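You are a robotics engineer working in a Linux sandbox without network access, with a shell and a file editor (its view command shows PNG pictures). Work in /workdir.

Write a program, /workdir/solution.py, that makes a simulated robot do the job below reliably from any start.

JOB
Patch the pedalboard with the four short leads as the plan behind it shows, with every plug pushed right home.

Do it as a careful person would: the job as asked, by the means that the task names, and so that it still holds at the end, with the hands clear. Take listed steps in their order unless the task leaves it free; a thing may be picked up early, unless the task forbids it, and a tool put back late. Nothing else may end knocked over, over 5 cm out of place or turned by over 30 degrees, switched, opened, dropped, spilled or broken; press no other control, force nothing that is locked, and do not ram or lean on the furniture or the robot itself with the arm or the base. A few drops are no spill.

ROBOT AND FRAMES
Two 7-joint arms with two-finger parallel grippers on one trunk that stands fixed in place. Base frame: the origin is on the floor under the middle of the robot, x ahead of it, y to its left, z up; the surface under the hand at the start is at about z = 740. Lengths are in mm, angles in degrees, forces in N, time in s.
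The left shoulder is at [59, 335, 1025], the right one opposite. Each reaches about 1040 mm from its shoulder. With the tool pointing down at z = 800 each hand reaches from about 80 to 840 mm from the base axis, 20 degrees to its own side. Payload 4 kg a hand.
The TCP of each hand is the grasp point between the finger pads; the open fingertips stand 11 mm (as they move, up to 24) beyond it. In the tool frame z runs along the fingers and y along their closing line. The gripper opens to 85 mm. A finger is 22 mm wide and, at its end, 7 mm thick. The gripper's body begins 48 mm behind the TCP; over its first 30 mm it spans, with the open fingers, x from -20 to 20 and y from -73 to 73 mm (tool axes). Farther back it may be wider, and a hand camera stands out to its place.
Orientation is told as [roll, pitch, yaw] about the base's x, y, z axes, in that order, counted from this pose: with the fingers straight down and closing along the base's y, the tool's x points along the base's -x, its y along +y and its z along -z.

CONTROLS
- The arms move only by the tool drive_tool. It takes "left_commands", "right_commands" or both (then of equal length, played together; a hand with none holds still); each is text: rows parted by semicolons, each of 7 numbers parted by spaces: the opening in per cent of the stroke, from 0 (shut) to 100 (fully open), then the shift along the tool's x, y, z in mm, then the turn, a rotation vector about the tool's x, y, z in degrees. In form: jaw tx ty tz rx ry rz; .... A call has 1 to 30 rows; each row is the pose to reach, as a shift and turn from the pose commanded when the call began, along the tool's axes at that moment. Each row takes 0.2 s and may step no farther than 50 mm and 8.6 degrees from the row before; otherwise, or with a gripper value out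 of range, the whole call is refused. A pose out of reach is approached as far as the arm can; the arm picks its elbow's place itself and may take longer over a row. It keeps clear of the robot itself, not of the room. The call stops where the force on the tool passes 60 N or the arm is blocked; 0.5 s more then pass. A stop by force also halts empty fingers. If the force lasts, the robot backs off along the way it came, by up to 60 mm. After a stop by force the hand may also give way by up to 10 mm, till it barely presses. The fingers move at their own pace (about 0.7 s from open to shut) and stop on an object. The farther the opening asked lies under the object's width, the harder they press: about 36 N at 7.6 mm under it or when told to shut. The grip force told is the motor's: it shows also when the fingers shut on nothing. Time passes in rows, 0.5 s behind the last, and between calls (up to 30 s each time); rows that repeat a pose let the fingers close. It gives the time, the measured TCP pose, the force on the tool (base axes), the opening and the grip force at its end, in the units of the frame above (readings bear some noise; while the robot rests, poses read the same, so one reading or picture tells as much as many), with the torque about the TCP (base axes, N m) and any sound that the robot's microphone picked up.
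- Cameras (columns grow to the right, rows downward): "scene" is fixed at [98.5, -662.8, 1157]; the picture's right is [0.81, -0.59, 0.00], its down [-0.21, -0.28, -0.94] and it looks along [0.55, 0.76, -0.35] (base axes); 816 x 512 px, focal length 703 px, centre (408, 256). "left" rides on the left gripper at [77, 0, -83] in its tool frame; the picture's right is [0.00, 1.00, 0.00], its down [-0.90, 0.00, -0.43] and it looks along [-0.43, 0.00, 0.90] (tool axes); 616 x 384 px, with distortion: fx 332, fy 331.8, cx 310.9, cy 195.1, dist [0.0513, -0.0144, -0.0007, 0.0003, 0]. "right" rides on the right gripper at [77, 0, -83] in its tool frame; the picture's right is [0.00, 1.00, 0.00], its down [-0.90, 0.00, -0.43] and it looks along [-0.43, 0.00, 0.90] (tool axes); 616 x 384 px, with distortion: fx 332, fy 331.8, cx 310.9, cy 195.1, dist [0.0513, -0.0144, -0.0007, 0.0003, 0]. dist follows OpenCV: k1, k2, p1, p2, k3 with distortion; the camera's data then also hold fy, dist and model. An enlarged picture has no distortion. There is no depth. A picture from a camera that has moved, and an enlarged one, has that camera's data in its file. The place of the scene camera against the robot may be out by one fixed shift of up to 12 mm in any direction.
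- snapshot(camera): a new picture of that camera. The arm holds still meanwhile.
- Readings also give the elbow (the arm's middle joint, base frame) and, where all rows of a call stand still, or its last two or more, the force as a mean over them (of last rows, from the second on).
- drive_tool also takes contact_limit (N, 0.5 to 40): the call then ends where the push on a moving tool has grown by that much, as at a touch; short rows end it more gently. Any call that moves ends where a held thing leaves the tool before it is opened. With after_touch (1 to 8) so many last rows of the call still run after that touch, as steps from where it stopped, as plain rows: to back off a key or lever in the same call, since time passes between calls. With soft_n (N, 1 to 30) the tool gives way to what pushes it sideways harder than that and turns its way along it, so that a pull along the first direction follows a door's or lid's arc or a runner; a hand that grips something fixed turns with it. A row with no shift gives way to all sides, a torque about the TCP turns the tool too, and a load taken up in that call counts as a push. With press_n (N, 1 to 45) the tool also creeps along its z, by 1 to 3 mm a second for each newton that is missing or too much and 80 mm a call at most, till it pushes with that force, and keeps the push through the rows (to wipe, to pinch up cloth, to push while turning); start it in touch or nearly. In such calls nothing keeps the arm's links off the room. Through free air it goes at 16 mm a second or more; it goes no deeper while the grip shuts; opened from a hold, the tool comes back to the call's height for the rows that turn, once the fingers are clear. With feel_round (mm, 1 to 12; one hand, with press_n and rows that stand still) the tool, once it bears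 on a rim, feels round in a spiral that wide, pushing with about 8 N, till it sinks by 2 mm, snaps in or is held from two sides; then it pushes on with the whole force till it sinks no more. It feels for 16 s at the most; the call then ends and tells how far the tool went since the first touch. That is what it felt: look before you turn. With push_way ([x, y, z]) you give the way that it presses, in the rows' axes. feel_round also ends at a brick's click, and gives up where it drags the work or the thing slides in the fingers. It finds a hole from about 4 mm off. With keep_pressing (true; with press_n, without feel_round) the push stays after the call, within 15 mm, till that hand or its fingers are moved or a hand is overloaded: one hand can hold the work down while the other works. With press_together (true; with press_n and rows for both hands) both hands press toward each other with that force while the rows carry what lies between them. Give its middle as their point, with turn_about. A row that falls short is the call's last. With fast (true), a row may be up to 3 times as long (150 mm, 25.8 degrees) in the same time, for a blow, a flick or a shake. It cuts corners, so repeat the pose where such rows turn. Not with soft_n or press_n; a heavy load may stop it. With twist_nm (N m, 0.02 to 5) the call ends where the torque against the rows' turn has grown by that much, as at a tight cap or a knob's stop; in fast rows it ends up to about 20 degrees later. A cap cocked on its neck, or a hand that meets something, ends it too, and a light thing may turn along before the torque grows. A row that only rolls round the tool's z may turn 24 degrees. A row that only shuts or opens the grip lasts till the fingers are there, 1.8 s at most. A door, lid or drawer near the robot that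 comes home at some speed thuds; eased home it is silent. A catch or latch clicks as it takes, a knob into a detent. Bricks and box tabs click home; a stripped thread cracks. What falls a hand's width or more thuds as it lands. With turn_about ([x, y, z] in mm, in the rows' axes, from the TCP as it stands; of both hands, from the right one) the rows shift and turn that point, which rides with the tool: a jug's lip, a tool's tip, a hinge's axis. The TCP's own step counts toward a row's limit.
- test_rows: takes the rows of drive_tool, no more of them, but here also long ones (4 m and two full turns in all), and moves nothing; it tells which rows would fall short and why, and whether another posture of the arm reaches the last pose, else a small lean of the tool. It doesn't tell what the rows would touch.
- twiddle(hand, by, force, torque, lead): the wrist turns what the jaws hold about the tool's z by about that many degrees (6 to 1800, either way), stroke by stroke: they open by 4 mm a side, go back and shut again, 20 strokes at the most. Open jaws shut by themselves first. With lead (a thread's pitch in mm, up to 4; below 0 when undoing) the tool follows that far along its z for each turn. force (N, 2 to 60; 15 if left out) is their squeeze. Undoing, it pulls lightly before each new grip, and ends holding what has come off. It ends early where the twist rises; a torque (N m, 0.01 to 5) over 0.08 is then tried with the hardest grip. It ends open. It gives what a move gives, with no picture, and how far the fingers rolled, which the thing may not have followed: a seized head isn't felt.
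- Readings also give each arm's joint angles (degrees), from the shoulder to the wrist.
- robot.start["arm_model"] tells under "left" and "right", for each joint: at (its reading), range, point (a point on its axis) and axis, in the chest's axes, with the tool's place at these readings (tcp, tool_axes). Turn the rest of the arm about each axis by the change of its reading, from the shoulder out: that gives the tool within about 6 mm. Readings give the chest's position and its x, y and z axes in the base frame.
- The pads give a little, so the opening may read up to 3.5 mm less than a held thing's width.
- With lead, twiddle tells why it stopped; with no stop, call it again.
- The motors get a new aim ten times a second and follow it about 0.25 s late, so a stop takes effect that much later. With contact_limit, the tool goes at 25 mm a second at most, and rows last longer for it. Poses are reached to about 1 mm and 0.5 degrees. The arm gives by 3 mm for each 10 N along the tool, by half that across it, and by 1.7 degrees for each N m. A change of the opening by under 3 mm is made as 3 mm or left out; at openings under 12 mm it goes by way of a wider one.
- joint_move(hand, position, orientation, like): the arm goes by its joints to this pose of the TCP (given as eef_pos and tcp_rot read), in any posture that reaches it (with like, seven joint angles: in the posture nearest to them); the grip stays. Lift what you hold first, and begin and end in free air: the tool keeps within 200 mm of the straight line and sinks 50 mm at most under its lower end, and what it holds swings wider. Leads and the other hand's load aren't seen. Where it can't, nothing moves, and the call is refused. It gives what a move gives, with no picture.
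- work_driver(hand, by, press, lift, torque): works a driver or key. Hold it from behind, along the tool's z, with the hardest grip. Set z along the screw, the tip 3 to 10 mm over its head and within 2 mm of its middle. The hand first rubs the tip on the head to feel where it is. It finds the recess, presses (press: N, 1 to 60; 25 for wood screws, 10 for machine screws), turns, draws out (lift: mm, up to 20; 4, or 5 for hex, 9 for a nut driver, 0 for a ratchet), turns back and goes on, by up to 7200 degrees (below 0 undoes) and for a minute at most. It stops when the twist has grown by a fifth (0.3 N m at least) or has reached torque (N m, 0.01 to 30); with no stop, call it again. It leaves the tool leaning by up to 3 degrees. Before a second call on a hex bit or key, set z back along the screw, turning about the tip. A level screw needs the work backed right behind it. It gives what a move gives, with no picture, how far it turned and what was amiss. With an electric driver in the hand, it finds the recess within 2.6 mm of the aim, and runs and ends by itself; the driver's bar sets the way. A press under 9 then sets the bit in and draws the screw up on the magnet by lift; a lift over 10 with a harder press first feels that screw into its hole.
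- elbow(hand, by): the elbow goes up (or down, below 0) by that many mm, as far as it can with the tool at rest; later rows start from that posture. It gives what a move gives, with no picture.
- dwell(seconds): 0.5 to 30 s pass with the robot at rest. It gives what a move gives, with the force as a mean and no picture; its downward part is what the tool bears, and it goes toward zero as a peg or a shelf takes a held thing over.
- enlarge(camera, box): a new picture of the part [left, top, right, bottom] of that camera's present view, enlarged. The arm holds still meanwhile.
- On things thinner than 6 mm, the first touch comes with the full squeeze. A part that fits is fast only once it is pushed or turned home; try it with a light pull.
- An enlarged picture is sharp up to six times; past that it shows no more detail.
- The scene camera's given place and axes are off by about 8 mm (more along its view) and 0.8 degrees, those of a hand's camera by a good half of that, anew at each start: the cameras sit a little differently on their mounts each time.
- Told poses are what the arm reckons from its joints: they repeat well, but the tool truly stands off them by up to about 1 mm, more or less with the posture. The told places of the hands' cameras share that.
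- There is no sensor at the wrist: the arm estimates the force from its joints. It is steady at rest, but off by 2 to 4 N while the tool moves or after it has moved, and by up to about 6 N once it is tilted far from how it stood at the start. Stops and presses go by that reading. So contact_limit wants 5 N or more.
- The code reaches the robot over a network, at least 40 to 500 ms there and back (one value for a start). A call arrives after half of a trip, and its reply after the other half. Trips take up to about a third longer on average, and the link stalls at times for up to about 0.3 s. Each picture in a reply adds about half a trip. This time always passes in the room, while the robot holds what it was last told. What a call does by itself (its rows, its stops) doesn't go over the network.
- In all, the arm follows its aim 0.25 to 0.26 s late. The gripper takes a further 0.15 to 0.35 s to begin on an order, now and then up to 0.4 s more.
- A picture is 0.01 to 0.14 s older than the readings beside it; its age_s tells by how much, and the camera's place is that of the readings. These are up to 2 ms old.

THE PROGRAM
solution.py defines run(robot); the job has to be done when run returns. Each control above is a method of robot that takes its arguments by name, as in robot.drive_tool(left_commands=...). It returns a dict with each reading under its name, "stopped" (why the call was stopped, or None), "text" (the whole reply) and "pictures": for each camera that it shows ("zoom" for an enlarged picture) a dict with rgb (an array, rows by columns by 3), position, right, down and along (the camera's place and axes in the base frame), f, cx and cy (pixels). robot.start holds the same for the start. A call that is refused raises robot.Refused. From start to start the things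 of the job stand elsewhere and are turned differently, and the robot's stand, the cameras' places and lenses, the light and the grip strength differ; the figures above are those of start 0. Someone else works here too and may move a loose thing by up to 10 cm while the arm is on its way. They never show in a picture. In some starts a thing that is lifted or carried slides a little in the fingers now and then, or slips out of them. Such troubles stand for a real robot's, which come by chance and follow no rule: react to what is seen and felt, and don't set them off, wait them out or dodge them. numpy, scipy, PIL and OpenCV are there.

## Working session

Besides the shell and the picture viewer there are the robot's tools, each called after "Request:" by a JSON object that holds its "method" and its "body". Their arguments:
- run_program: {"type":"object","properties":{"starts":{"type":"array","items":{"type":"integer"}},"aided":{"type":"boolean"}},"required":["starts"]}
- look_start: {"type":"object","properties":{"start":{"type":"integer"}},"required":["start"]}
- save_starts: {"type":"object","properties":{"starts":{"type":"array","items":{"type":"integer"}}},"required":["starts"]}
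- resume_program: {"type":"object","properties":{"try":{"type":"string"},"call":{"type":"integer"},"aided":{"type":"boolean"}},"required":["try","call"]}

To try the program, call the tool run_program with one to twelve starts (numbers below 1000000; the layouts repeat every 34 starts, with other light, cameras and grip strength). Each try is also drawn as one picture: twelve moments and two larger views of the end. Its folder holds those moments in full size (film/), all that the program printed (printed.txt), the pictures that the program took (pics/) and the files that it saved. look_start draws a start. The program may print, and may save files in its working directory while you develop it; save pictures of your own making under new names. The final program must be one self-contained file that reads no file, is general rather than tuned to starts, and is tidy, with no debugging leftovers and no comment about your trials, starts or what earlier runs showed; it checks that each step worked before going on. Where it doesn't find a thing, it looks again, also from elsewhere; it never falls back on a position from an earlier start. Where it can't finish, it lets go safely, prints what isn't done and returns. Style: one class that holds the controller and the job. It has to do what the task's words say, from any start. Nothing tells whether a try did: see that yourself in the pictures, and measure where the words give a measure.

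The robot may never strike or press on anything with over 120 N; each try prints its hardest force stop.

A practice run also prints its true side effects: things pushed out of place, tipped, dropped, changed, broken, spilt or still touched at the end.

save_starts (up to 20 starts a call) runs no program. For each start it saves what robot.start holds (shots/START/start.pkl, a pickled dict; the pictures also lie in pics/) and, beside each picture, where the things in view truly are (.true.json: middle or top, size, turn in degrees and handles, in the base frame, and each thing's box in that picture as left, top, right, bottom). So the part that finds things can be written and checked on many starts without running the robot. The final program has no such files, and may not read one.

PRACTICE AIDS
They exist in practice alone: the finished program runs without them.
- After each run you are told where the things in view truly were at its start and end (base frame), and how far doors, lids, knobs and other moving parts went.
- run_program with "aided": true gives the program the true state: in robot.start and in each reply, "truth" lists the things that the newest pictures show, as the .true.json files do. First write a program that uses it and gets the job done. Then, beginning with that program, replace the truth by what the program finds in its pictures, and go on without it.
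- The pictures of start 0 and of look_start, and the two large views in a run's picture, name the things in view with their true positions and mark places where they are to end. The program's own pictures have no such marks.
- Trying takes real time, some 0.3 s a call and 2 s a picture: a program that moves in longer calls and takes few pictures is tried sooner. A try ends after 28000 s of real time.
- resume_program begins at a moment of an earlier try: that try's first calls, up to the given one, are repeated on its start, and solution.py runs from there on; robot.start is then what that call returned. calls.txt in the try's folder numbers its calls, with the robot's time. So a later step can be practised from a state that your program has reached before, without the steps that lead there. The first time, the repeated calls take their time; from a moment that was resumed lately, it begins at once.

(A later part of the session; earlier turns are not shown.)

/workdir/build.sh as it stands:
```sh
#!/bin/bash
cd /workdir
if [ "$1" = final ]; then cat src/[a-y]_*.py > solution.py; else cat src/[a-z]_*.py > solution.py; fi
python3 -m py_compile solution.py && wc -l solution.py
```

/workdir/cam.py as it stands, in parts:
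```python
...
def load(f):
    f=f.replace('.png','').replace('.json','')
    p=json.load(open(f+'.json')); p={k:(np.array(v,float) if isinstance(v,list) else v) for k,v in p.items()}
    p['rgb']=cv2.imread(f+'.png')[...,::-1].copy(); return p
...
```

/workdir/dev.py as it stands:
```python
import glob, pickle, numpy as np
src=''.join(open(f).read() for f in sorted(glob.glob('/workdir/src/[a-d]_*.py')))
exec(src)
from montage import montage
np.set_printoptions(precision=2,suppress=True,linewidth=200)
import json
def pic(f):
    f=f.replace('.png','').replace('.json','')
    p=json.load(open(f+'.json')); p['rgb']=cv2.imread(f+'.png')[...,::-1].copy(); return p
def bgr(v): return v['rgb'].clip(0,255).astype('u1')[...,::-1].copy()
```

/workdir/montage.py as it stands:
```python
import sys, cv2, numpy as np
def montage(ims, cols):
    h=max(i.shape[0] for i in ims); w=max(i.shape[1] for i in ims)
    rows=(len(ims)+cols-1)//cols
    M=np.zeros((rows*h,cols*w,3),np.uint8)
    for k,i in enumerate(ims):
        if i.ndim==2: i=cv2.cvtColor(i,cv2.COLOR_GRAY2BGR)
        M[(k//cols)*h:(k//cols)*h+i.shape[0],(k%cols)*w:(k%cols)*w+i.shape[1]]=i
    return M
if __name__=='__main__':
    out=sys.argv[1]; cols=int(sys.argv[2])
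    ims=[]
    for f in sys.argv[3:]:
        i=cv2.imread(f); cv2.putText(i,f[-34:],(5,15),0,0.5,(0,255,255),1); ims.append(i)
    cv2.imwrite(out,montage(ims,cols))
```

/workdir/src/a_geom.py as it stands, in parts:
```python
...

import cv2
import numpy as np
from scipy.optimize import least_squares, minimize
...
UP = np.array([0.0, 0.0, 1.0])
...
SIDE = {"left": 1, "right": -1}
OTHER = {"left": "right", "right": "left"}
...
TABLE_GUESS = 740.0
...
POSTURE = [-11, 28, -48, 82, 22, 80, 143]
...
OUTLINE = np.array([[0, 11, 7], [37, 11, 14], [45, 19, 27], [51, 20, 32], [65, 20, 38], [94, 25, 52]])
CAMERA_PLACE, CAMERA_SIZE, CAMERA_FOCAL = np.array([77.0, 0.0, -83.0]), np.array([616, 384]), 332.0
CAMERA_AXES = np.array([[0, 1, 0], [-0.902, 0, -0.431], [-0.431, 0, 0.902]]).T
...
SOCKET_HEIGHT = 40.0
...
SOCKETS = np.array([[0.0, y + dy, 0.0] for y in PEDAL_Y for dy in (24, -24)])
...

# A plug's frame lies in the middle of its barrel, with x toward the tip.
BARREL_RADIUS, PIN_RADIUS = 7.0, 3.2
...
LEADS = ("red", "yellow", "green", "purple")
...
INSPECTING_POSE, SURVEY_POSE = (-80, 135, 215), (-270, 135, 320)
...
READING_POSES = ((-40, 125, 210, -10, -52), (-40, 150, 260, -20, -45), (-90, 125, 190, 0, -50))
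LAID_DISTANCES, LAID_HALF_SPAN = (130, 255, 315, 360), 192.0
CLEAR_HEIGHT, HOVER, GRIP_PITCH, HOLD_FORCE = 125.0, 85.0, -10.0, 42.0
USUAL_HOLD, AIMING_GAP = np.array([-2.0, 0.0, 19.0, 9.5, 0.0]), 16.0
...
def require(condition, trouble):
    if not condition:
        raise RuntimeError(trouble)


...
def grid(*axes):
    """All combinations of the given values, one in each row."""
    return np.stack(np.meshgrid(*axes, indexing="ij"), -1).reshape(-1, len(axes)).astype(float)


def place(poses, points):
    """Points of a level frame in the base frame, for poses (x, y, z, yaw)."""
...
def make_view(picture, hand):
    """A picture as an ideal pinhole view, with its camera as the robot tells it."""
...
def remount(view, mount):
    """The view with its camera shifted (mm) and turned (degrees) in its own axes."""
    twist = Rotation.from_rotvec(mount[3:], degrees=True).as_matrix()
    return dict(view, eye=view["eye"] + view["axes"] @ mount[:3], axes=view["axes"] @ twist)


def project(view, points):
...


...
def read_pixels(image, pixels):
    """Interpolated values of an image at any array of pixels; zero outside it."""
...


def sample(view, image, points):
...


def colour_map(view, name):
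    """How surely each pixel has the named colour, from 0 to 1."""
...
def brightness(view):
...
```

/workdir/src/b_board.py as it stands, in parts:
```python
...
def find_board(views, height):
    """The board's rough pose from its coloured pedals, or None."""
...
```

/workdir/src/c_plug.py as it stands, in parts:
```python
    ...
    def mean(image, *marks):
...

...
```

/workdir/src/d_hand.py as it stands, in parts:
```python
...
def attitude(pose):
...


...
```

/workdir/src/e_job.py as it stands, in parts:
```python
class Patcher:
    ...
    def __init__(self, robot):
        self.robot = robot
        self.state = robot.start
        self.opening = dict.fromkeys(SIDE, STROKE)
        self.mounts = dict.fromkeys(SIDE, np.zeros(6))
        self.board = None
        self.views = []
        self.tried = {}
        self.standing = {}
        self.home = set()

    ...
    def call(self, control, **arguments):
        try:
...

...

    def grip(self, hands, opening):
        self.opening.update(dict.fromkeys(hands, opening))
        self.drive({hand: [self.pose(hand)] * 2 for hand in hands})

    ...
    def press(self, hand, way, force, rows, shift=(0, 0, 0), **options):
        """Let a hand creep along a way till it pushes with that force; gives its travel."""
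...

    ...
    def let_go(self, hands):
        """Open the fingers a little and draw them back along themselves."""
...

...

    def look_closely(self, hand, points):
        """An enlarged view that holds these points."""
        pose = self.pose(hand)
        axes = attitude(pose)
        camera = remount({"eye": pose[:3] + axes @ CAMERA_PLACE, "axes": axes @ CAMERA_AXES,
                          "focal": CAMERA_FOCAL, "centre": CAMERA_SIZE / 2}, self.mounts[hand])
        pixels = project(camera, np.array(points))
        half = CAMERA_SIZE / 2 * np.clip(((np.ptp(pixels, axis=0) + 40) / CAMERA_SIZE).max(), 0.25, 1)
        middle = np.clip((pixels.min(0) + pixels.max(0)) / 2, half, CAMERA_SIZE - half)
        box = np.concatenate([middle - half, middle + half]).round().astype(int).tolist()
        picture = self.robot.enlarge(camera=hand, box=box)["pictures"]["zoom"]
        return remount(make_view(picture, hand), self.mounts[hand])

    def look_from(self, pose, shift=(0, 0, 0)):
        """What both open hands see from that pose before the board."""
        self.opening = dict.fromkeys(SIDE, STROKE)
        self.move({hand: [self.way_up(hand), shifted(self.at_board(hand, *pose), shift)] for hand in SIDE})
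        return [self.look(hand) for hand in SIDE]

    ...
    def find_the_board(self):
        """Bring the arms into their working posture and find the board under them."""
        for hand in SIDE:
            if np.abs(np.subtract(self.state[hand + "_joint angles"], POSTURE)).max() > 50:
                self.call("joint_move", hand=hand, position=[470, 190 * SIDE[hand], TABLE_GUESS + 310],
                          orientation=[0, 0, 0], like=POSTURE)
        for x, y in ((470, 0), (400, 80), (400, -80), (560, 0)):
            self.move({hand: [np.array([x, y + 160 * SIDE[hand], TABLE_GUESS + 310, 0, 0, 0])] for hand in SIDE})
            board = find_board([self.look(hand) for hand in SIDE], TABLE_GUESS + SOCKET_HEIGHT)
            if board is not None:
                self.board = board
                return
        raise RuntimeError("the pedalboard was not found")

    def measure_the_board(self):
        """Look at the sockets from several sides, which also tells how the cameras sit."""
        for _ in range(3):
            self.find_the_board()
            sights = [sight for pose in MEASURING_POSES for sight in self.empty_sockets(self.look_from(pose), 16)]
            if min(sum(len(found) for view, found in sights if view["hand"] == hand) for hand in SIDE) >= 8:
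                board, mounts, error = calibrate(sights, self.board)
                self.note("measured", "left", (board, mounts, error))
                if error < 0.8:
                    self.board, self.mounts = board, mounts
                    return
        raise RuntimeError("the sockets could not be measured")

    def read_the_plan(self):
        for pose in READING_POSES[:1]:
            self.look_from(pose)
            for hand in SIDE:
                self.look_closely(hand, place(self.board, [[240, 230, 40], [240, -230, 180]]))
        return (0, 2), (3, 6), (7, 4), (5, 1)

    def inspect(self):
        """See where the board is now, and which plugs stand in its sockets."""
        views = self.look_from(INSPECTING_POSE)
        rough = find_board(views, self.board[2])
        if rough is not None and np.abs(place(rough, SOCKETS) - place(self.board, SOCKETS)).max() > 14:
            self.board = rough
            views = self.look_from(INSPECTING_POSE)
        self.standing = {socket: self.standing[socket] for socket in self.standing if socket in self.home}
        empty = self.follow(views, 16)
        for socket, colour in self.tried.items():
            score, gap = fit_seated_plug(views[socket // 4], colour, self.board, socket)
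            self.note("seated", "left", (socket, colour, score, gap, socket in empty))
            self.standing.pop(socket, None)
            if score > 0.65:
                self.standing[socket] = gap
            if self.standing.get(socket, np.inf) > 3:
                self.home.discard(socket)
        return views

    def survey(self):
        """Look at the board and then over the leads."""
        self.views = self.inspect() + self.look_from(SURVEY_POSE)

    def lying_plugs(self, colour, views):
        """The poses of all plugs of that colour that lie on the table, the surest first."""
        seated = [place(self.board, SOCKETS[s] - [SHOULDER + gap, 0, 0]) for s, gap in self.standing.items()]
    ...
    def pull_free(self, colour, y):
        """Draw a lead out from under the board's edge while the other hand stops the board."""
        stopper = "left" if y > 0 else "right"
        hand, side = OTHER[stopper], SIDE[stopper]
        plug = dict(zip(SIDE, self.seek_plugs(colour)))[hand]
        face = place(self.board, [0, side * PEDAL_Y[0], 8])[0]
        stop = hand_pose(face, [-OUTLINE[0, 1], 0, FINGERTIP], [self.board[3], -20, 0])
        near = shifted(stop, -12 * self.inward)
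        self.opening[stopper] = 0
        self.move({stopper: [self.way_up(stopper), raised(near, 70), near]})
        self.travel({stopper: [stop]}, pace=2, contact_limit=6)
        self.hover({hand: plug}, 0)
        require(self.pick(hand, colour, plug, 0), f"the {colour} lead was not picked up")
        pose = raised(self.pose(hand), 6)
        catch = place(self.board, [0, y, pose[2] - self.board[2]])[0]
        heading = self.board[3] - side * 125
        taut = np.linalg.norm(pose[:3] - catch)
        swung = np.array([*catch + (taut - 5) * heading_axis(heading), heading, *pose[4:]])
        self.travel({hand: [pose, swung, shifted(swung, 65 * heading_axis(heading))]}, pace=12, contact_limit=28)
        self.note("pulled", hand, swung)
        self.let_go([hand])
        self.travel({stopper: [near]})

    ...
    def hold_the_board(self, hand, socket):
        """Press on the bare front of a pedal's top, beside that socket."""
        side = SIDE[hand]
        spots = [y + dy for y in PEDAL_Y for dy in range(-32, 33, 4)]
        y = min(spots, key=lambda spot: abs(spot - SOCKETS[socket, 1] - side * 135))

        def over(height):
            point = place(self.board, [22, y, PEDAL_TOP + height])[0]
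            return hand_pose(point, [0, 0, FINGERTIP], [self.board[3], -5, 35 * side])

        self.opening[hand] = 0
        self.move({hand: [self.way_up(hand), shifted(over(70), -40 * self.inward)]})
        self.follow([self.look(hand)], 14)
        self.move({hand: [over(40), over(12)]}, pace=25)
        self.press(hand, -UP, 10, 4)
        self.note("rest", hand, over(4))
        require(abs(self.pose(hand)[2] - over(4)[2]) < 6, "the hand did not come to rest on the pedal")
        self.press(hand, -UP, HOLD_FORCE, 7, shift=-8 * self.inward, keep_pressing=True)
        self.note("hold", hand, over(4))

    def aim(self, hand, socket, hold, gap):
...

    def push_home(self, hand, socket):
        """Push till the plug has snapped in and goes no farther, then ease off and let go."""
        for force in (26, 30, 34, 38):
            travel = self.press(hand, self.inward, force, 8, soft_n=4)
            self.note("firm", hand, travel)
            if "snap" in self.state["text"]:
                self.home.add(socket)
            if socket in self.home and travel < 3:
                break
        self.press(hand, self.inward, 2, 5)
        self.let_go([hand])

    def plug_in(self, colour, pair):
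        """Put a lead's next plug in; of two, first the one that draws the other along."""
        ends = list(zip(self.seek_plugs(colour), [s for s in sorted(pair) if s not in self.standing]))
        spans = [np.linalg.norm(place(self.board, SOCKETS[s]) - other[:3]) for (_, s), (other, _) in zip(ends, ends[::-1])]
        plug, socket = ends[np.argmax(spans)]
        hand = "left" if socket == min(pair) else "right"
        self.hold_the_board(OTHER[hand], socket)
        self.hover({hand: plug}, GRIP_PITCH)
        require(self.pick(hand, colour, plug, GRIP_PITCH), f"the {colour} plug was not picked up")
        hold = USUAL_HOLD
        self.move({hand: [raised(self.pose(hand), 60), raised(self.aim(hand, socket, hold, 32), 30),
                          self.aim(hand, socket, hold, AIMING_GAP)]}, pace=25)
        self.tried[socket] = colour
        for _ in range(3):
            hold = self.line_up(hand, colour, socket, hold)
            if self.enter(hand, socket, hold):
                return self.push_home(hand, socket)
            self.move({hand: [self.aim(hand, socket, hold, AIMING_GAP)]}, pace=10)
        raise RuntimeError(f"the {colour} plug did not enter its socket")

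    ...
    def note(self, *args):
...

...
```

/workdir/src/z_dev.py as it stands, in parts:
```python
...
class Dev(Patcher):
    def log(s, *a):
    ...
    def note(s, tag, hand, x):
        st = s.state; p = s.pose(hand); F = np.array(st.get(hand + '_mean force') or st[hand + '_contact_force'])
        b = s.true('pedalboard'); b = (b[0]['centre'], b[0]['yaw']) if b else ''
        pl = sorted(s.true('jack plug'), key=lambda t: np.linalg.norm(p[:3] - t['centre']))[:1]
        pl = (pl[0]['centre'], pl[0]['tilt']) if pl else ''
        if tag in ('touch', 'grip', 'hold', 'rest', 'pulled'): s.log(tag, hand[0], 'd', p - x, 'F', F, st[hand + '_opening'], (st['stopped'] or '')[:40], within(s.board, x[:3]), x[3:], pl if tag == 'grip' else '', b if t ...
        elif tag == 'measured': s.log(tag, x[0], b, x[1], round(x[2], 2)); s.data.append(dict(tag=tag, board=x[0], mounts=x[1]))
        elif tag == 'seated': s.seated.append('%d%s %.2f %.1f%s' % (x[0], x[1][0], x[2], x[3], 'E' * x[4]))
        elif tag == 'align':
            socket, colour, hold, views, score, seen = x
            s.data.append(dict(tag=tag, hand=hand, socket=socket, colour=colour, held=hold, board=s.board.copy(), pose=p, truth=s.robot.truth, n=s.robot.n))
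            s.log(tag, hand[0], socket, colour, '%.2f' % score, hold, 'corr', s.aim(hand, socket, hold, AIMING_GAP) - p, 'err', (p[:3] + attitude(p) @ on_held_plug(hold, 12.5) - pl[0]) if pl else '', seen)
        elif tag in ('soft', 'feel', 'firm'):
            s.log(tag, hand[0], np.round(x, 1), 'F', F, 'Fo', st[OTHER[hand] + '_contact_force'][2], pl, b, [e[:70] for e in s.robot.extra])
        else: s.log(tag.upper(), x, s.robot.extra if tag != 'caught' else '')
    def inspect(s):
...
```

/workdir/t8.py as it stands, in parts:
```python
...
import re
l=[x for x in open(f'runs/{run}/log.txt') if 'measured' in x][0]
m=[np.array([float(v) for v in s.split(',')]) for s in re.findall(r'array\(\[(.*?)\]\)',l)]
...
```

View /workdir/v/a.png

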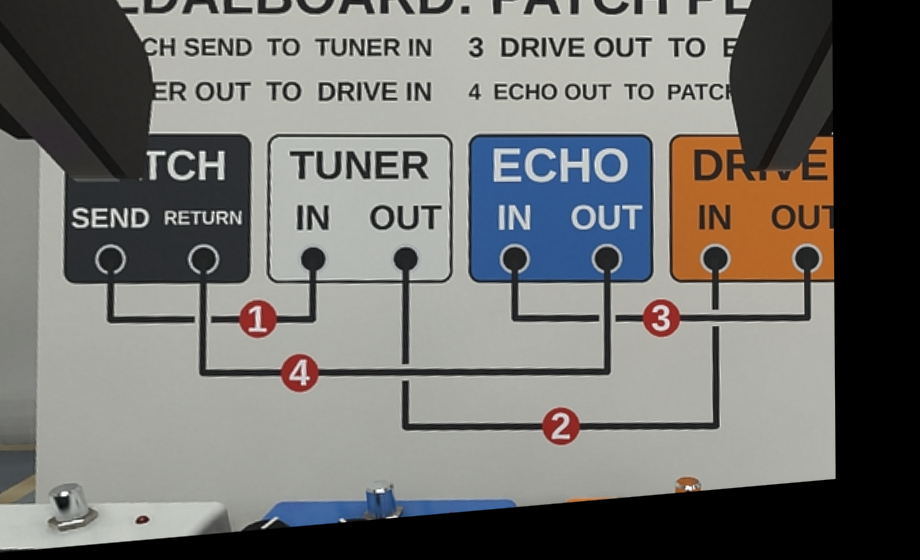

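```bash
cd /workdir && cat > src/bb_plan.py <<'E'


# ---------------------------------------------------------------- the plan

def on_card(poses, marks):
    """Base-frame points of marks (to the left, up the slope) on the leaning card."""
    lean = np.radians(CARD_LEAN)
    return place(poses, marks @ np.array([[0, 1, 0], [np.sin(lean), 0, np.cos(lean)]]))


def card_score(view, poses, margin):
    """How well the drawn black, blue and orange pedals fill their outlines, for many card poses."""
    def contrast(image, middle):
        inside, outside = (read_pixels(image, project(view, on_card(poses, marks + [middle, 0]))).mean(1)
                           for marks in (outline(-margin), outline(min(margin, 5))))
        return inside - outside

    def outline(grown):
        sides, ends = [-DRAWN_HALF_WIDTH - grown, DRAWN_HALF_WIDTH + grown], [DRAWN_FOOT - grown, DRAWN_TOP + grown]
        return np.concatenate([grid(sides, [0, 15, 30, 45]), grid([-35, -12, 0, 12, 35], ends)])

    return (contrast(colour_map(view, "blue"), DRAWN_PEDALS[2]) + contrast(colour_map(view, "orange"), DRAWN_PEDALS[3])
            + np.clip(-contrast(brightness(view), DRAWN_PEDALS[0]) / 1.5, 0, 1))


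def read_plan(view, board):
    """The pairs of sockets that the plan joins, in the signal's order, or None."""
    row = place(board, [230, 0, DRAWN_HEIGHT - SOCKET_HEIGHT])[0]
    poses = np.append(row, board[3]) + grid(np.arange(-120, 121, 15), np.arange(-240, 241, 8), np.arange(-32, 33, 8), [0])
    for step, margin in ((4, 8), (2, 5), (1, 3), (0.5, 2), (None, 2)):
        score = card_score(view, poses, margin)
        card = poses[score > score.max() - 0.01].mean(0) if margin < 8 else poses[score.argmax()]
        if step:
            poses = card + step * grid(*[np.arange(-3, 4)] * 4) * [2.5, 2.5, 1, 1]
    if score.max() < 1.5:
        return None
    across, down = np.arange(-200, 201), np.arange(DRAWN_FOOT - 5, -110, -1)
    light = sample(view, brightness(view), on_card(card, grid(across, down))).reshape(len(across), -1)
    ink = cv2.morphologyEx(light, cv2.MORPH_BLACKHAT, np.ones((25, 25))) > 0.2
    ink = cv2.dilate(ink.astype(np.uint8), np.ones((7, 7)))
    columns = [round(middle + dy) + 200 for middle in DRAWN_PEDALS for dy in (23, -23)]
    corners = [np.array([column, ink[column].argmin() - 5]) for column in columns]
    joined = {}
    for (first, begin), (second, end) in permutations(enumerate(corners), 2):
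        wire = np.linspace(begin, end, 100).round().astype(int)
        if abs(begin[1] - end[1]) < 9 and begin[1] > 3 and ink[wire[:, 0], wire[:, 1]].mean() > 0.96:
            joined.setdefault(first, []).append(second)
    if sorted(map(len, joined.values())) != [1] * len(SOCKETS):
        return None
    pairs, source = [], 0
    for _ in LEADS:
        pairs.append((source, joined[source][0]))
        source = joined[source][0] ^ 1
    return pairs if len(set(pairs)) == len(LEADS) else None
E
mv src/b_board.py src/b_1board.py; mv src/bb_plan.py src/b_2plan.py
python3 - <<'E'
s=open('/workdir/src/a_geom.py').read()
s=s.replace('import cv2\n','from itertools import permutations\n\nimport cv2\n')
s=s.replace('''# A plug's frame''','''# The plan card's frame lies in the middle of its row of drawn sockets.
CARD_LEAN, DRAWN_HEIGHT = 19.0, 145.0
DRAWN_PEDALS = (151.0, 50.3, -50.3, -151.0)
DRAWN_HALF_WIDTH, DRAWN_FOOT, DRAWN_TOP = 46.0, -11.0, 62.0

# A plug's frame''')
open('/workdir/src/a_geom.py','w').write(s)
E
cat > t10.py <<'E'
from dev import *
import time
ok=0
for s in range(40):
    st=pickle.load(open(f'shots/{s}/start.pkl','rb'))
    b=find_board([make_view(st['pictures'][h],h) for h in SIDE],780.)
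    if b is None: b=np.array([680,0,780,0.])
    t=time.time(); p=read_plan(make_view(st['pictures']['scene'],'scene'),b)
    if p!=[(0,2),(3,6),(7,4),(5,1)]: print(s,p)
    else: ok+=1
print(ok,time.time()-t)
for r,n in (('012_start3',25),('012_start14',29)):
    D=pickle.load(open(f'runs/{r}/data.pkl','rb'))[0]
    for k,h in enumerate(SIDE): print(read_plan(remount(make_view(pic(f'runs/{r}/pics/%03d_zoom'%(n+k)),h),D['mounts'][h]),D['board']))
E
python3 t10.py
```

```text
2 None
6 None
9 None
13 None
14 None
28 None
29 None
31 None
32 None
35 None
36 None
39 None
28 0.2096414566040039
[(0, 2), (3, 6), (7, 4), (5, 1)]
[(0, 2), (3, 6), (7, 4), (5, 1)]
[(0, 2), (3, 6), (7, 4), (5, 1)]
[(0, 2), (3, 6), (7, 4), (5, 1)]
```

```bash
cd /workdir && python3 - <<'E'
from dev import *
ims=[]
for s in (2,6,9,13,14,28,29,31,32,35,36,39):
    st=pickle.load(open(f'shots/{s}/start.pkl','rb'))
    i=st['pictures']['scene']['rgb'][20:340,416:816,::-1].copy(); cv2.putText(i,str(s),(5,20),0,.7,(0,255,255),2); ims.append(i)
cv2.imwrite('v/a.png',montage(ims,4))
E
```

```text
(no output)
```

View /workdir/v/a.png

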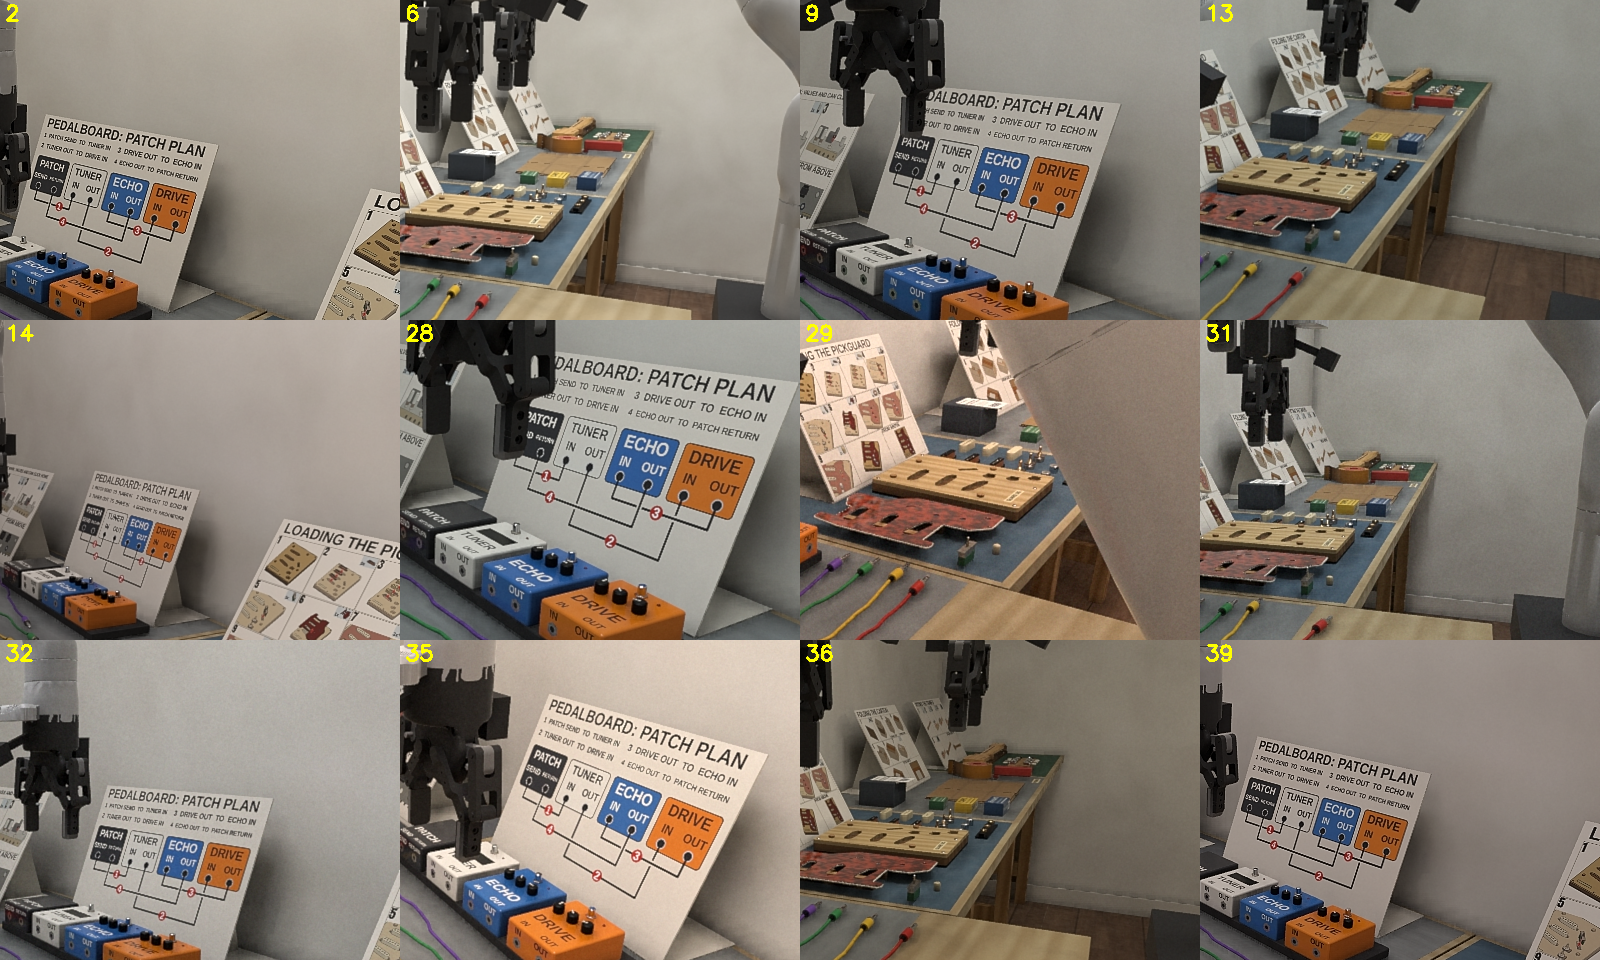

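```bash
cd /workdir && cat > t11.py <<'E'
from dev import *
import dev,inspect as I
src2=open('src/b_2plan.py').read().replace("    if score.max() < 1.5:","    global DBG; DBG=[card,score.max()]\n    if 0:").replace("    joined = {}","    joined = {}; DBG+=[ink,corners]")
exec(src2)
ims=[]
for s in (2,6,9,13,14,28,29,31,32,35,36,39):
    st=pickle.load(open(f'shots/{s}/start.pkl','rb'))
    b=find_board([make_view(st['pictures'][h],h) for h in SIDE],780.)
    v=make_view(st['pictures']['scene'],'scene'); p=read_plan(v,b); card,sc,ink,c=DBG
    print(s,card,round(sc,2),[int(x[1]) for x in c])
    us=np.arange(200,-201,-1);vs=np.arange(70,-110,-1)
    im=sample(v,v['rgb'],on_card(card,grid(us,vs))).reshape(len(us),-1,3).swapaxes(0,1).clip(0,255).astype('u1')[...,::-1].copy()
    im[-ink.shape[1]:,:,1]=np.where(ink.T[:,::-1],im[-ink.shape[1]:,:,1]//2,im[-ink.shape[1]:,:,1])
    for m in DRAWN_PEDALS:
        for d in (23,-23): cv2.circle(im,(int(200-m-d),70),2,(0,255,0),-1)
    ims.append(im)
cv2.imwrite('v/a.png',montage(ims,3))
E
python3 t11.py
```

```text
2 [946.67  18.83 887.     1.5 ] 1.49 [15, 43, 16, 71, 16, 43, 71, 17]
6 [863.99 -78.1  873.86  -2.08] 1.35 [14, 42, 15, 70, 16, 43, 70, 15]
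9 [911.91  94.78 857.     3.25] 1.66 [16, 44, 16, 73, 17, 43, 28, 16]
13 [955.41 -99.1  885.5   -0.87] 1.51 [16, 42, 15, 69, 15, 41, 68, -5]
14 [ 887.71 -117.35  918.86    0.81] 0.73 [15, 42, 15, 70, 17, 40, -1, -1]
28 [876.15  -3.52 896.75   0.15] 1.63 [0, -5, 13, 69, 15, 42, 69, 15]
29 [899.01 -59.12 895.25   1.7 ] 1.14 [14, 40, 14, 67, 14, 3, 68, 15]
31 [918.9  -35.08 880.25  -0.67] 1.41 [20, 47, 19, 46, 8, -5, -5, -5]
32 [911.8   27.18 882.2   -0.04] 1.18 [16, 42, 14, 68, 14, 40, 65, 10]
35 [902.82  -0.21 899.    -1.53] 1.42 [14, 41, 14, 68, 14, 41, 69, 15]
36 [940.96   9.38 874.     1.24] 1.55 [16, 43, 16, 70, 15, 44, 43, 16]
39 [925.67 -89.   902.5   -1.08] 1.46 [15, 42, 16, 70, 16, 44, 71, 17]
```

View /workdir/v/a.png

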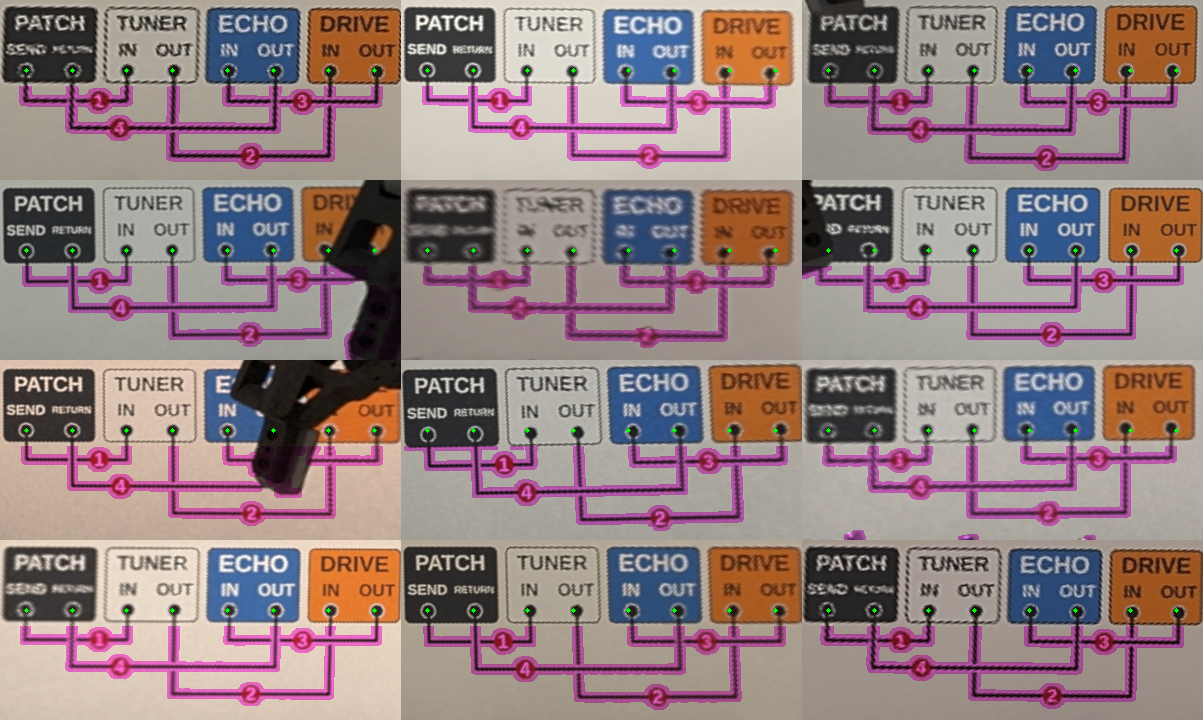

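```bash
cd /workdir && python3 - <<'E'
s=open('/workdir/src/b_2plan.py').read()
s=s[:s.index('def read_plan')]+'''def find_card(view, board):
    """The pose behind the board at which the plan card fits the picture best."""
    row = np.append(place(board, [230, 0, DRAWN_HEIGHT - SOCKET_HEIGHT])[0], board[3])
    poses, margin = row + grid(np.arange(-120, 121, 15), np.arange(-240, 241, 8), np.arange(-32, 33, 8), [0]), 8
    for step in (3, 2, 2, 1, 1, 0.5):
        card = poses[card_score(view, poses, margin).argmax()]
        poses, margin = card + step * grid(*[np.arange(-3, 4)] * 4) * [3, 3, 1, 1], step + 2
    return poses[card_score(view, poses, margin).argmax()]


def read_plan(view, board):
    """The pairs of sockets that the plan's wires join, in the signal's order, or None."""
    across, down = np.arange(-200, 201), np.arange(DRAWN_FOOT - 5, -110, -1)
    light = sample(view, brightness(view), on_card(find_card(view, board), grid(across, down))).reshape(len(across), -1)
    paper = cv2.dilate(cv2.GaussianBlur(light, (0, 0), 3), np.ones((31, 31)))
    ink = cv2.dilate((light < paper - 0.22).astype(np.uint8), np.ones((15, 9)))
    columns = [round(middle + dy) - across[0] for middle in DRAWN_PEDALS for dy in (23, -23)]
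    corners = [np.array([column, ink[column].argmin() - 6]) for column in columns]
    joined = {}
    for (first, begin), (second, end) in permutations(enumerate(corners), 2):
        wire = np.linspace(begin, end, 100).round().astype(int)
        if abs(begin[1] - end[1]) < 9 and begin[1] > 3 and ink[wire[:, 0], wire[:, 1]].mean() > 0.96:
            joined.setdefault(first, []).append(second)
    if [len(ends) for ends in joined.values()] != [1] * len(SOCKETS):
        return None
    pairs, source = [], 0
    for _ in LEADS:
        pairs.append((source, joined[source][0]))
        source = joined[source][0] ^ 1
    return pairs if len(set(pairs)) == len(LEADS) else None
'''
open('/workdir/src/b_2plan.py','w').write(s)
E
python3 t10.py
```

```text
13 None
14 None
19 None
29 None
36 0.21628999710083008
[(0, 2), (3, 6), (7, 4), (5, 1)]
[(0, 2), (3, 6), (7, 4), (5, 1)]
[(0, 2), (3, 6), (7, 4), (5, 1)]
[(0, 2), (3, 6), (7, 4), (5, 1)]
```

```bash
cd /workdir && python3 - <<'E'
def sub(f,a,b,n=1):
    s=open(f).read(); assert s.count(a)>=1,(f,a); open(f,'w').write(s.replace(a,b))
sub('src/b_2plan.py','return pairs if len(set(pairs)) == len(LEADS) else None','return pairs if len(np.unique(pairs)) == len(SOCKETS) else None')
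J='src/e_job.py'
s=open(J).read()
a=s.index('    def look_closely'); b=s.index('    def look_from')
s=s[:a]+'''    def look_closely(self, name, points):
        """An enlarged view from that camera which holds these points."""
        camera = make_view(self.robot.start["pictures"][name], name)
        if name in SIDE:
            pose = self.pose(name)
            camera.update(eye=pose[:3] + attitude(pose) @ CAMERA_PLACE, axes=attitude(pose) @ CAMERA_AXES)
        pixels = project(remount(camera, self.mounts[name]), np.array(points))
        size = np.array(camera["rgb"].shape[1::-1])
        half = size / 2 * np.clip(((np.ptp(pixels, axis=0) + 40) / size).max(), 0.25, 1)
        middle = np.clip((pixels.min(0) + pixels.max(0)) / 2, half, size - half)
        box = np.concatenate([middle - half, middle + half]).round().astype(int).tolist()
        picture = self.robot.enlarge(camera=name, box=box)["pictures"]["zoom"]
        return remount(make_view(picture, name), self.mounts[name])

'''+s[b:]
s=s.replace('self.mounts = dict.fromkeys(SIDE, np.zeros(6))','self.mounts = dict.fromkeys([*SIDE, "scene"], np.zeros(6))')
s=s.replace('''                    self.board, self.mounts = board, mounts
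''','''                    self.board = board
                    self.mounts.update(mounts)
''')
a=s.index('    def read_the_plan'); b=s.index('    def inspect')
s=s[:a]+'''    def read_the_plan(self):
        """The plan's connections, seen by the scene camera or else by a hand's."""
        self.look_from(SURVEY_POSE, 70 * UP)
        views = [self.look_closely("scene", place(self.board, grid([230], [-290, 290], [20, 180])))]
        for pose in (*READING_POSES, None):
            for view in views:
                plan = read_plan(view, self.board)
                self.note("plan", "left", plan)
                if plan:
                    return plan
            require(pose, "the plan could not be read")
            views = self.look_from(pose)
            self.look_from(SURVEY_POSE)
            self.unwind()

'''+s[b:]
s=s.replace('''        """Bring the arms into their working posture and find the board under them."""
        for hand in SIDE:
            if np.abs(np.subtract(self.state[hand + "_joint angles"], POSTURE)).max() > 50:
                self.call("joint_move", hand=hand, position=[470, 190 * SIDE[hand], TABLE_GUESS + 310],
                          orientation=[0, 0, 0], like=POSTURE)
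''','''        """Find the board roughly, from above."""
        self.unwind()
''')
s=s.replace('''    def grip(self, hands, opening):''','''    def unwind(self):
        """With the hands high and empty: bring the arms back into their working posture."""
        for hand in SIDE:
            if np.abs(np.subtract(self.state[hand + "_joint angles"], POSTURE)).max() > 50:
                self.note("unwind", hand, self.state[hand + "_joint angles"])
                self.call("joint_move", hand=hand, position=[470, 220 * SIDE[hand], TABLE_GUESS + 310],
                          orientation=[0, 0, 0], like=POSTURE)

    def grip(self, hands, opening):''')
s=s.replace('''self.look_from(SURVEY_POSE)

    def lying_plugs''','''self.look_from(SURVEY_POSE)
        self.unwind()

    def lying_plugs''')
s=s.replace('''        self.press(hand, -UP, HOLD_FORCE, 7, shift=-8 * self.inward, keep_pressing=True)
        self.note("hold", hand, over(4))
''','''        for force in HOLDING_FORCES:
            self.press(hand, -UP, force, 7, shift=-6 * self.inward, keep_pressing=True)
            self.note("hold", hand, over(4))
            if self.holds_down(hand):
                return
        raise RuntimeError("the board could not be held down")

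    def holds_down(self, hand):
        return self.state[hand + "_contact_force"][2] > 15
''')
a=s.index('    def push_home'); b=s.index('    def plug_in')
s=s[:a]+'''    def push_home(self, hand, socket):
        """Push till the plug snaps in, make sure of it, then ease off and let go."""
        for force in (24, 28, 32, 36):
            require(self.holds_down(OTHER[hand]), "the board was no longer held")
            travel = self.press(hand, self.inward, force, 7, soft_n=4)
            self.note("firm", hand, travel)
            if "snap" in self.state["text"]:
                self.home.add(socket)
                self.press(hand, self.inward, 24, 4, soft_n=4)
                break
        self.press(hand, self.inward, 2, 5)
        self.let_go([hand])

'''+s[b:]
s=s.replace('heading = self.board[3] - side * 125','heading = self.board[3] - side * 121')
open(J,'w').write(s)
sub('src/a_geom.py','CLEAR_HEIGHT, HOVER, GRIP_PITCH, HOLD_FORCE = 125.0, 85.0, -10.0, 42.0','CLEAR_HEIGHT, HOVER, GRIP_PITCH, HOLDING_FORCES = 125.0, 85.0, -10.0, (36, 31, 26)')
sub('src/a_geom.py','CAMERA_PLACE, CAMERA_SIZE, CAMERA_FOCAL = np.array([77.0, 0.0, -83.0]), np.array([616, 384]), 332.0','CAMERA_PLACE = np.array([77.0, 0.0, -83.0])')
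sub('src/z_dev.py',"if tag != 'caught' else ''","if tag == 'trouble' else ''")
E
cat > rep.py <<'E'
# compact report of runs: python3 rep.py 013
import sys,glob,re,pickle,numpy as np
for d in sorted(glob.glob(f'runs/{sys.argv[1]}_*')):
    L=open(d+'/log.txt').read().split('\n'); print('==',d[5:],open(d+'/printed.txt').read().strip().split('\n')[-2:])
    ins=[l for l in L if ' inspect ' in l]; sq=lambda l:re.sub(' +',' ',l)
    if ins: print('  board',sq(ins[0]).split('inspect')[1][:28],'->',re.sub(r'\(.*\)','',sq(ins[-1]).split('inspect')[1]))
    for l in L:
        w=l.split()
        if len(w)<3: continue
        t=w[2]; show=t in('TROUBLE','UNSEEN','GAVE','UNWIND','feel','pulled') or (t=='CAUGHT' and 'None' not in l) or (t=='PLAN' and 'None' in l) or (t=='hold' and 'stopped' in l) or w[0]=='File' or 'Error' in l
        num=lambda k:[float(x) for x in re.findall(r'-?\d+\.?\d*',l.split(k)[1].split(']')[0])]
        if t=='touch': show=num(' d ')[2]>0
        if t=='grip': show=abs(float(l.split(']')[2].split()[0])-14)>1
        if t=='align': h=[float(x) for x in l.split('[')[1].split(']')[0].split()]; show=float(w[6])<.6 or abs(h[0]+2)>4 or abs(h[3]-10)>5 or abs(h[2]-19.5)>4
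        if t=='measured': show=float(w[-1])>.3
        if show: print('  ',sq(l)[:int(sys.argv[2]) if len(sys.argv)>2 else 190])
E
./build.sh
```

```text
1063 solution.py
```

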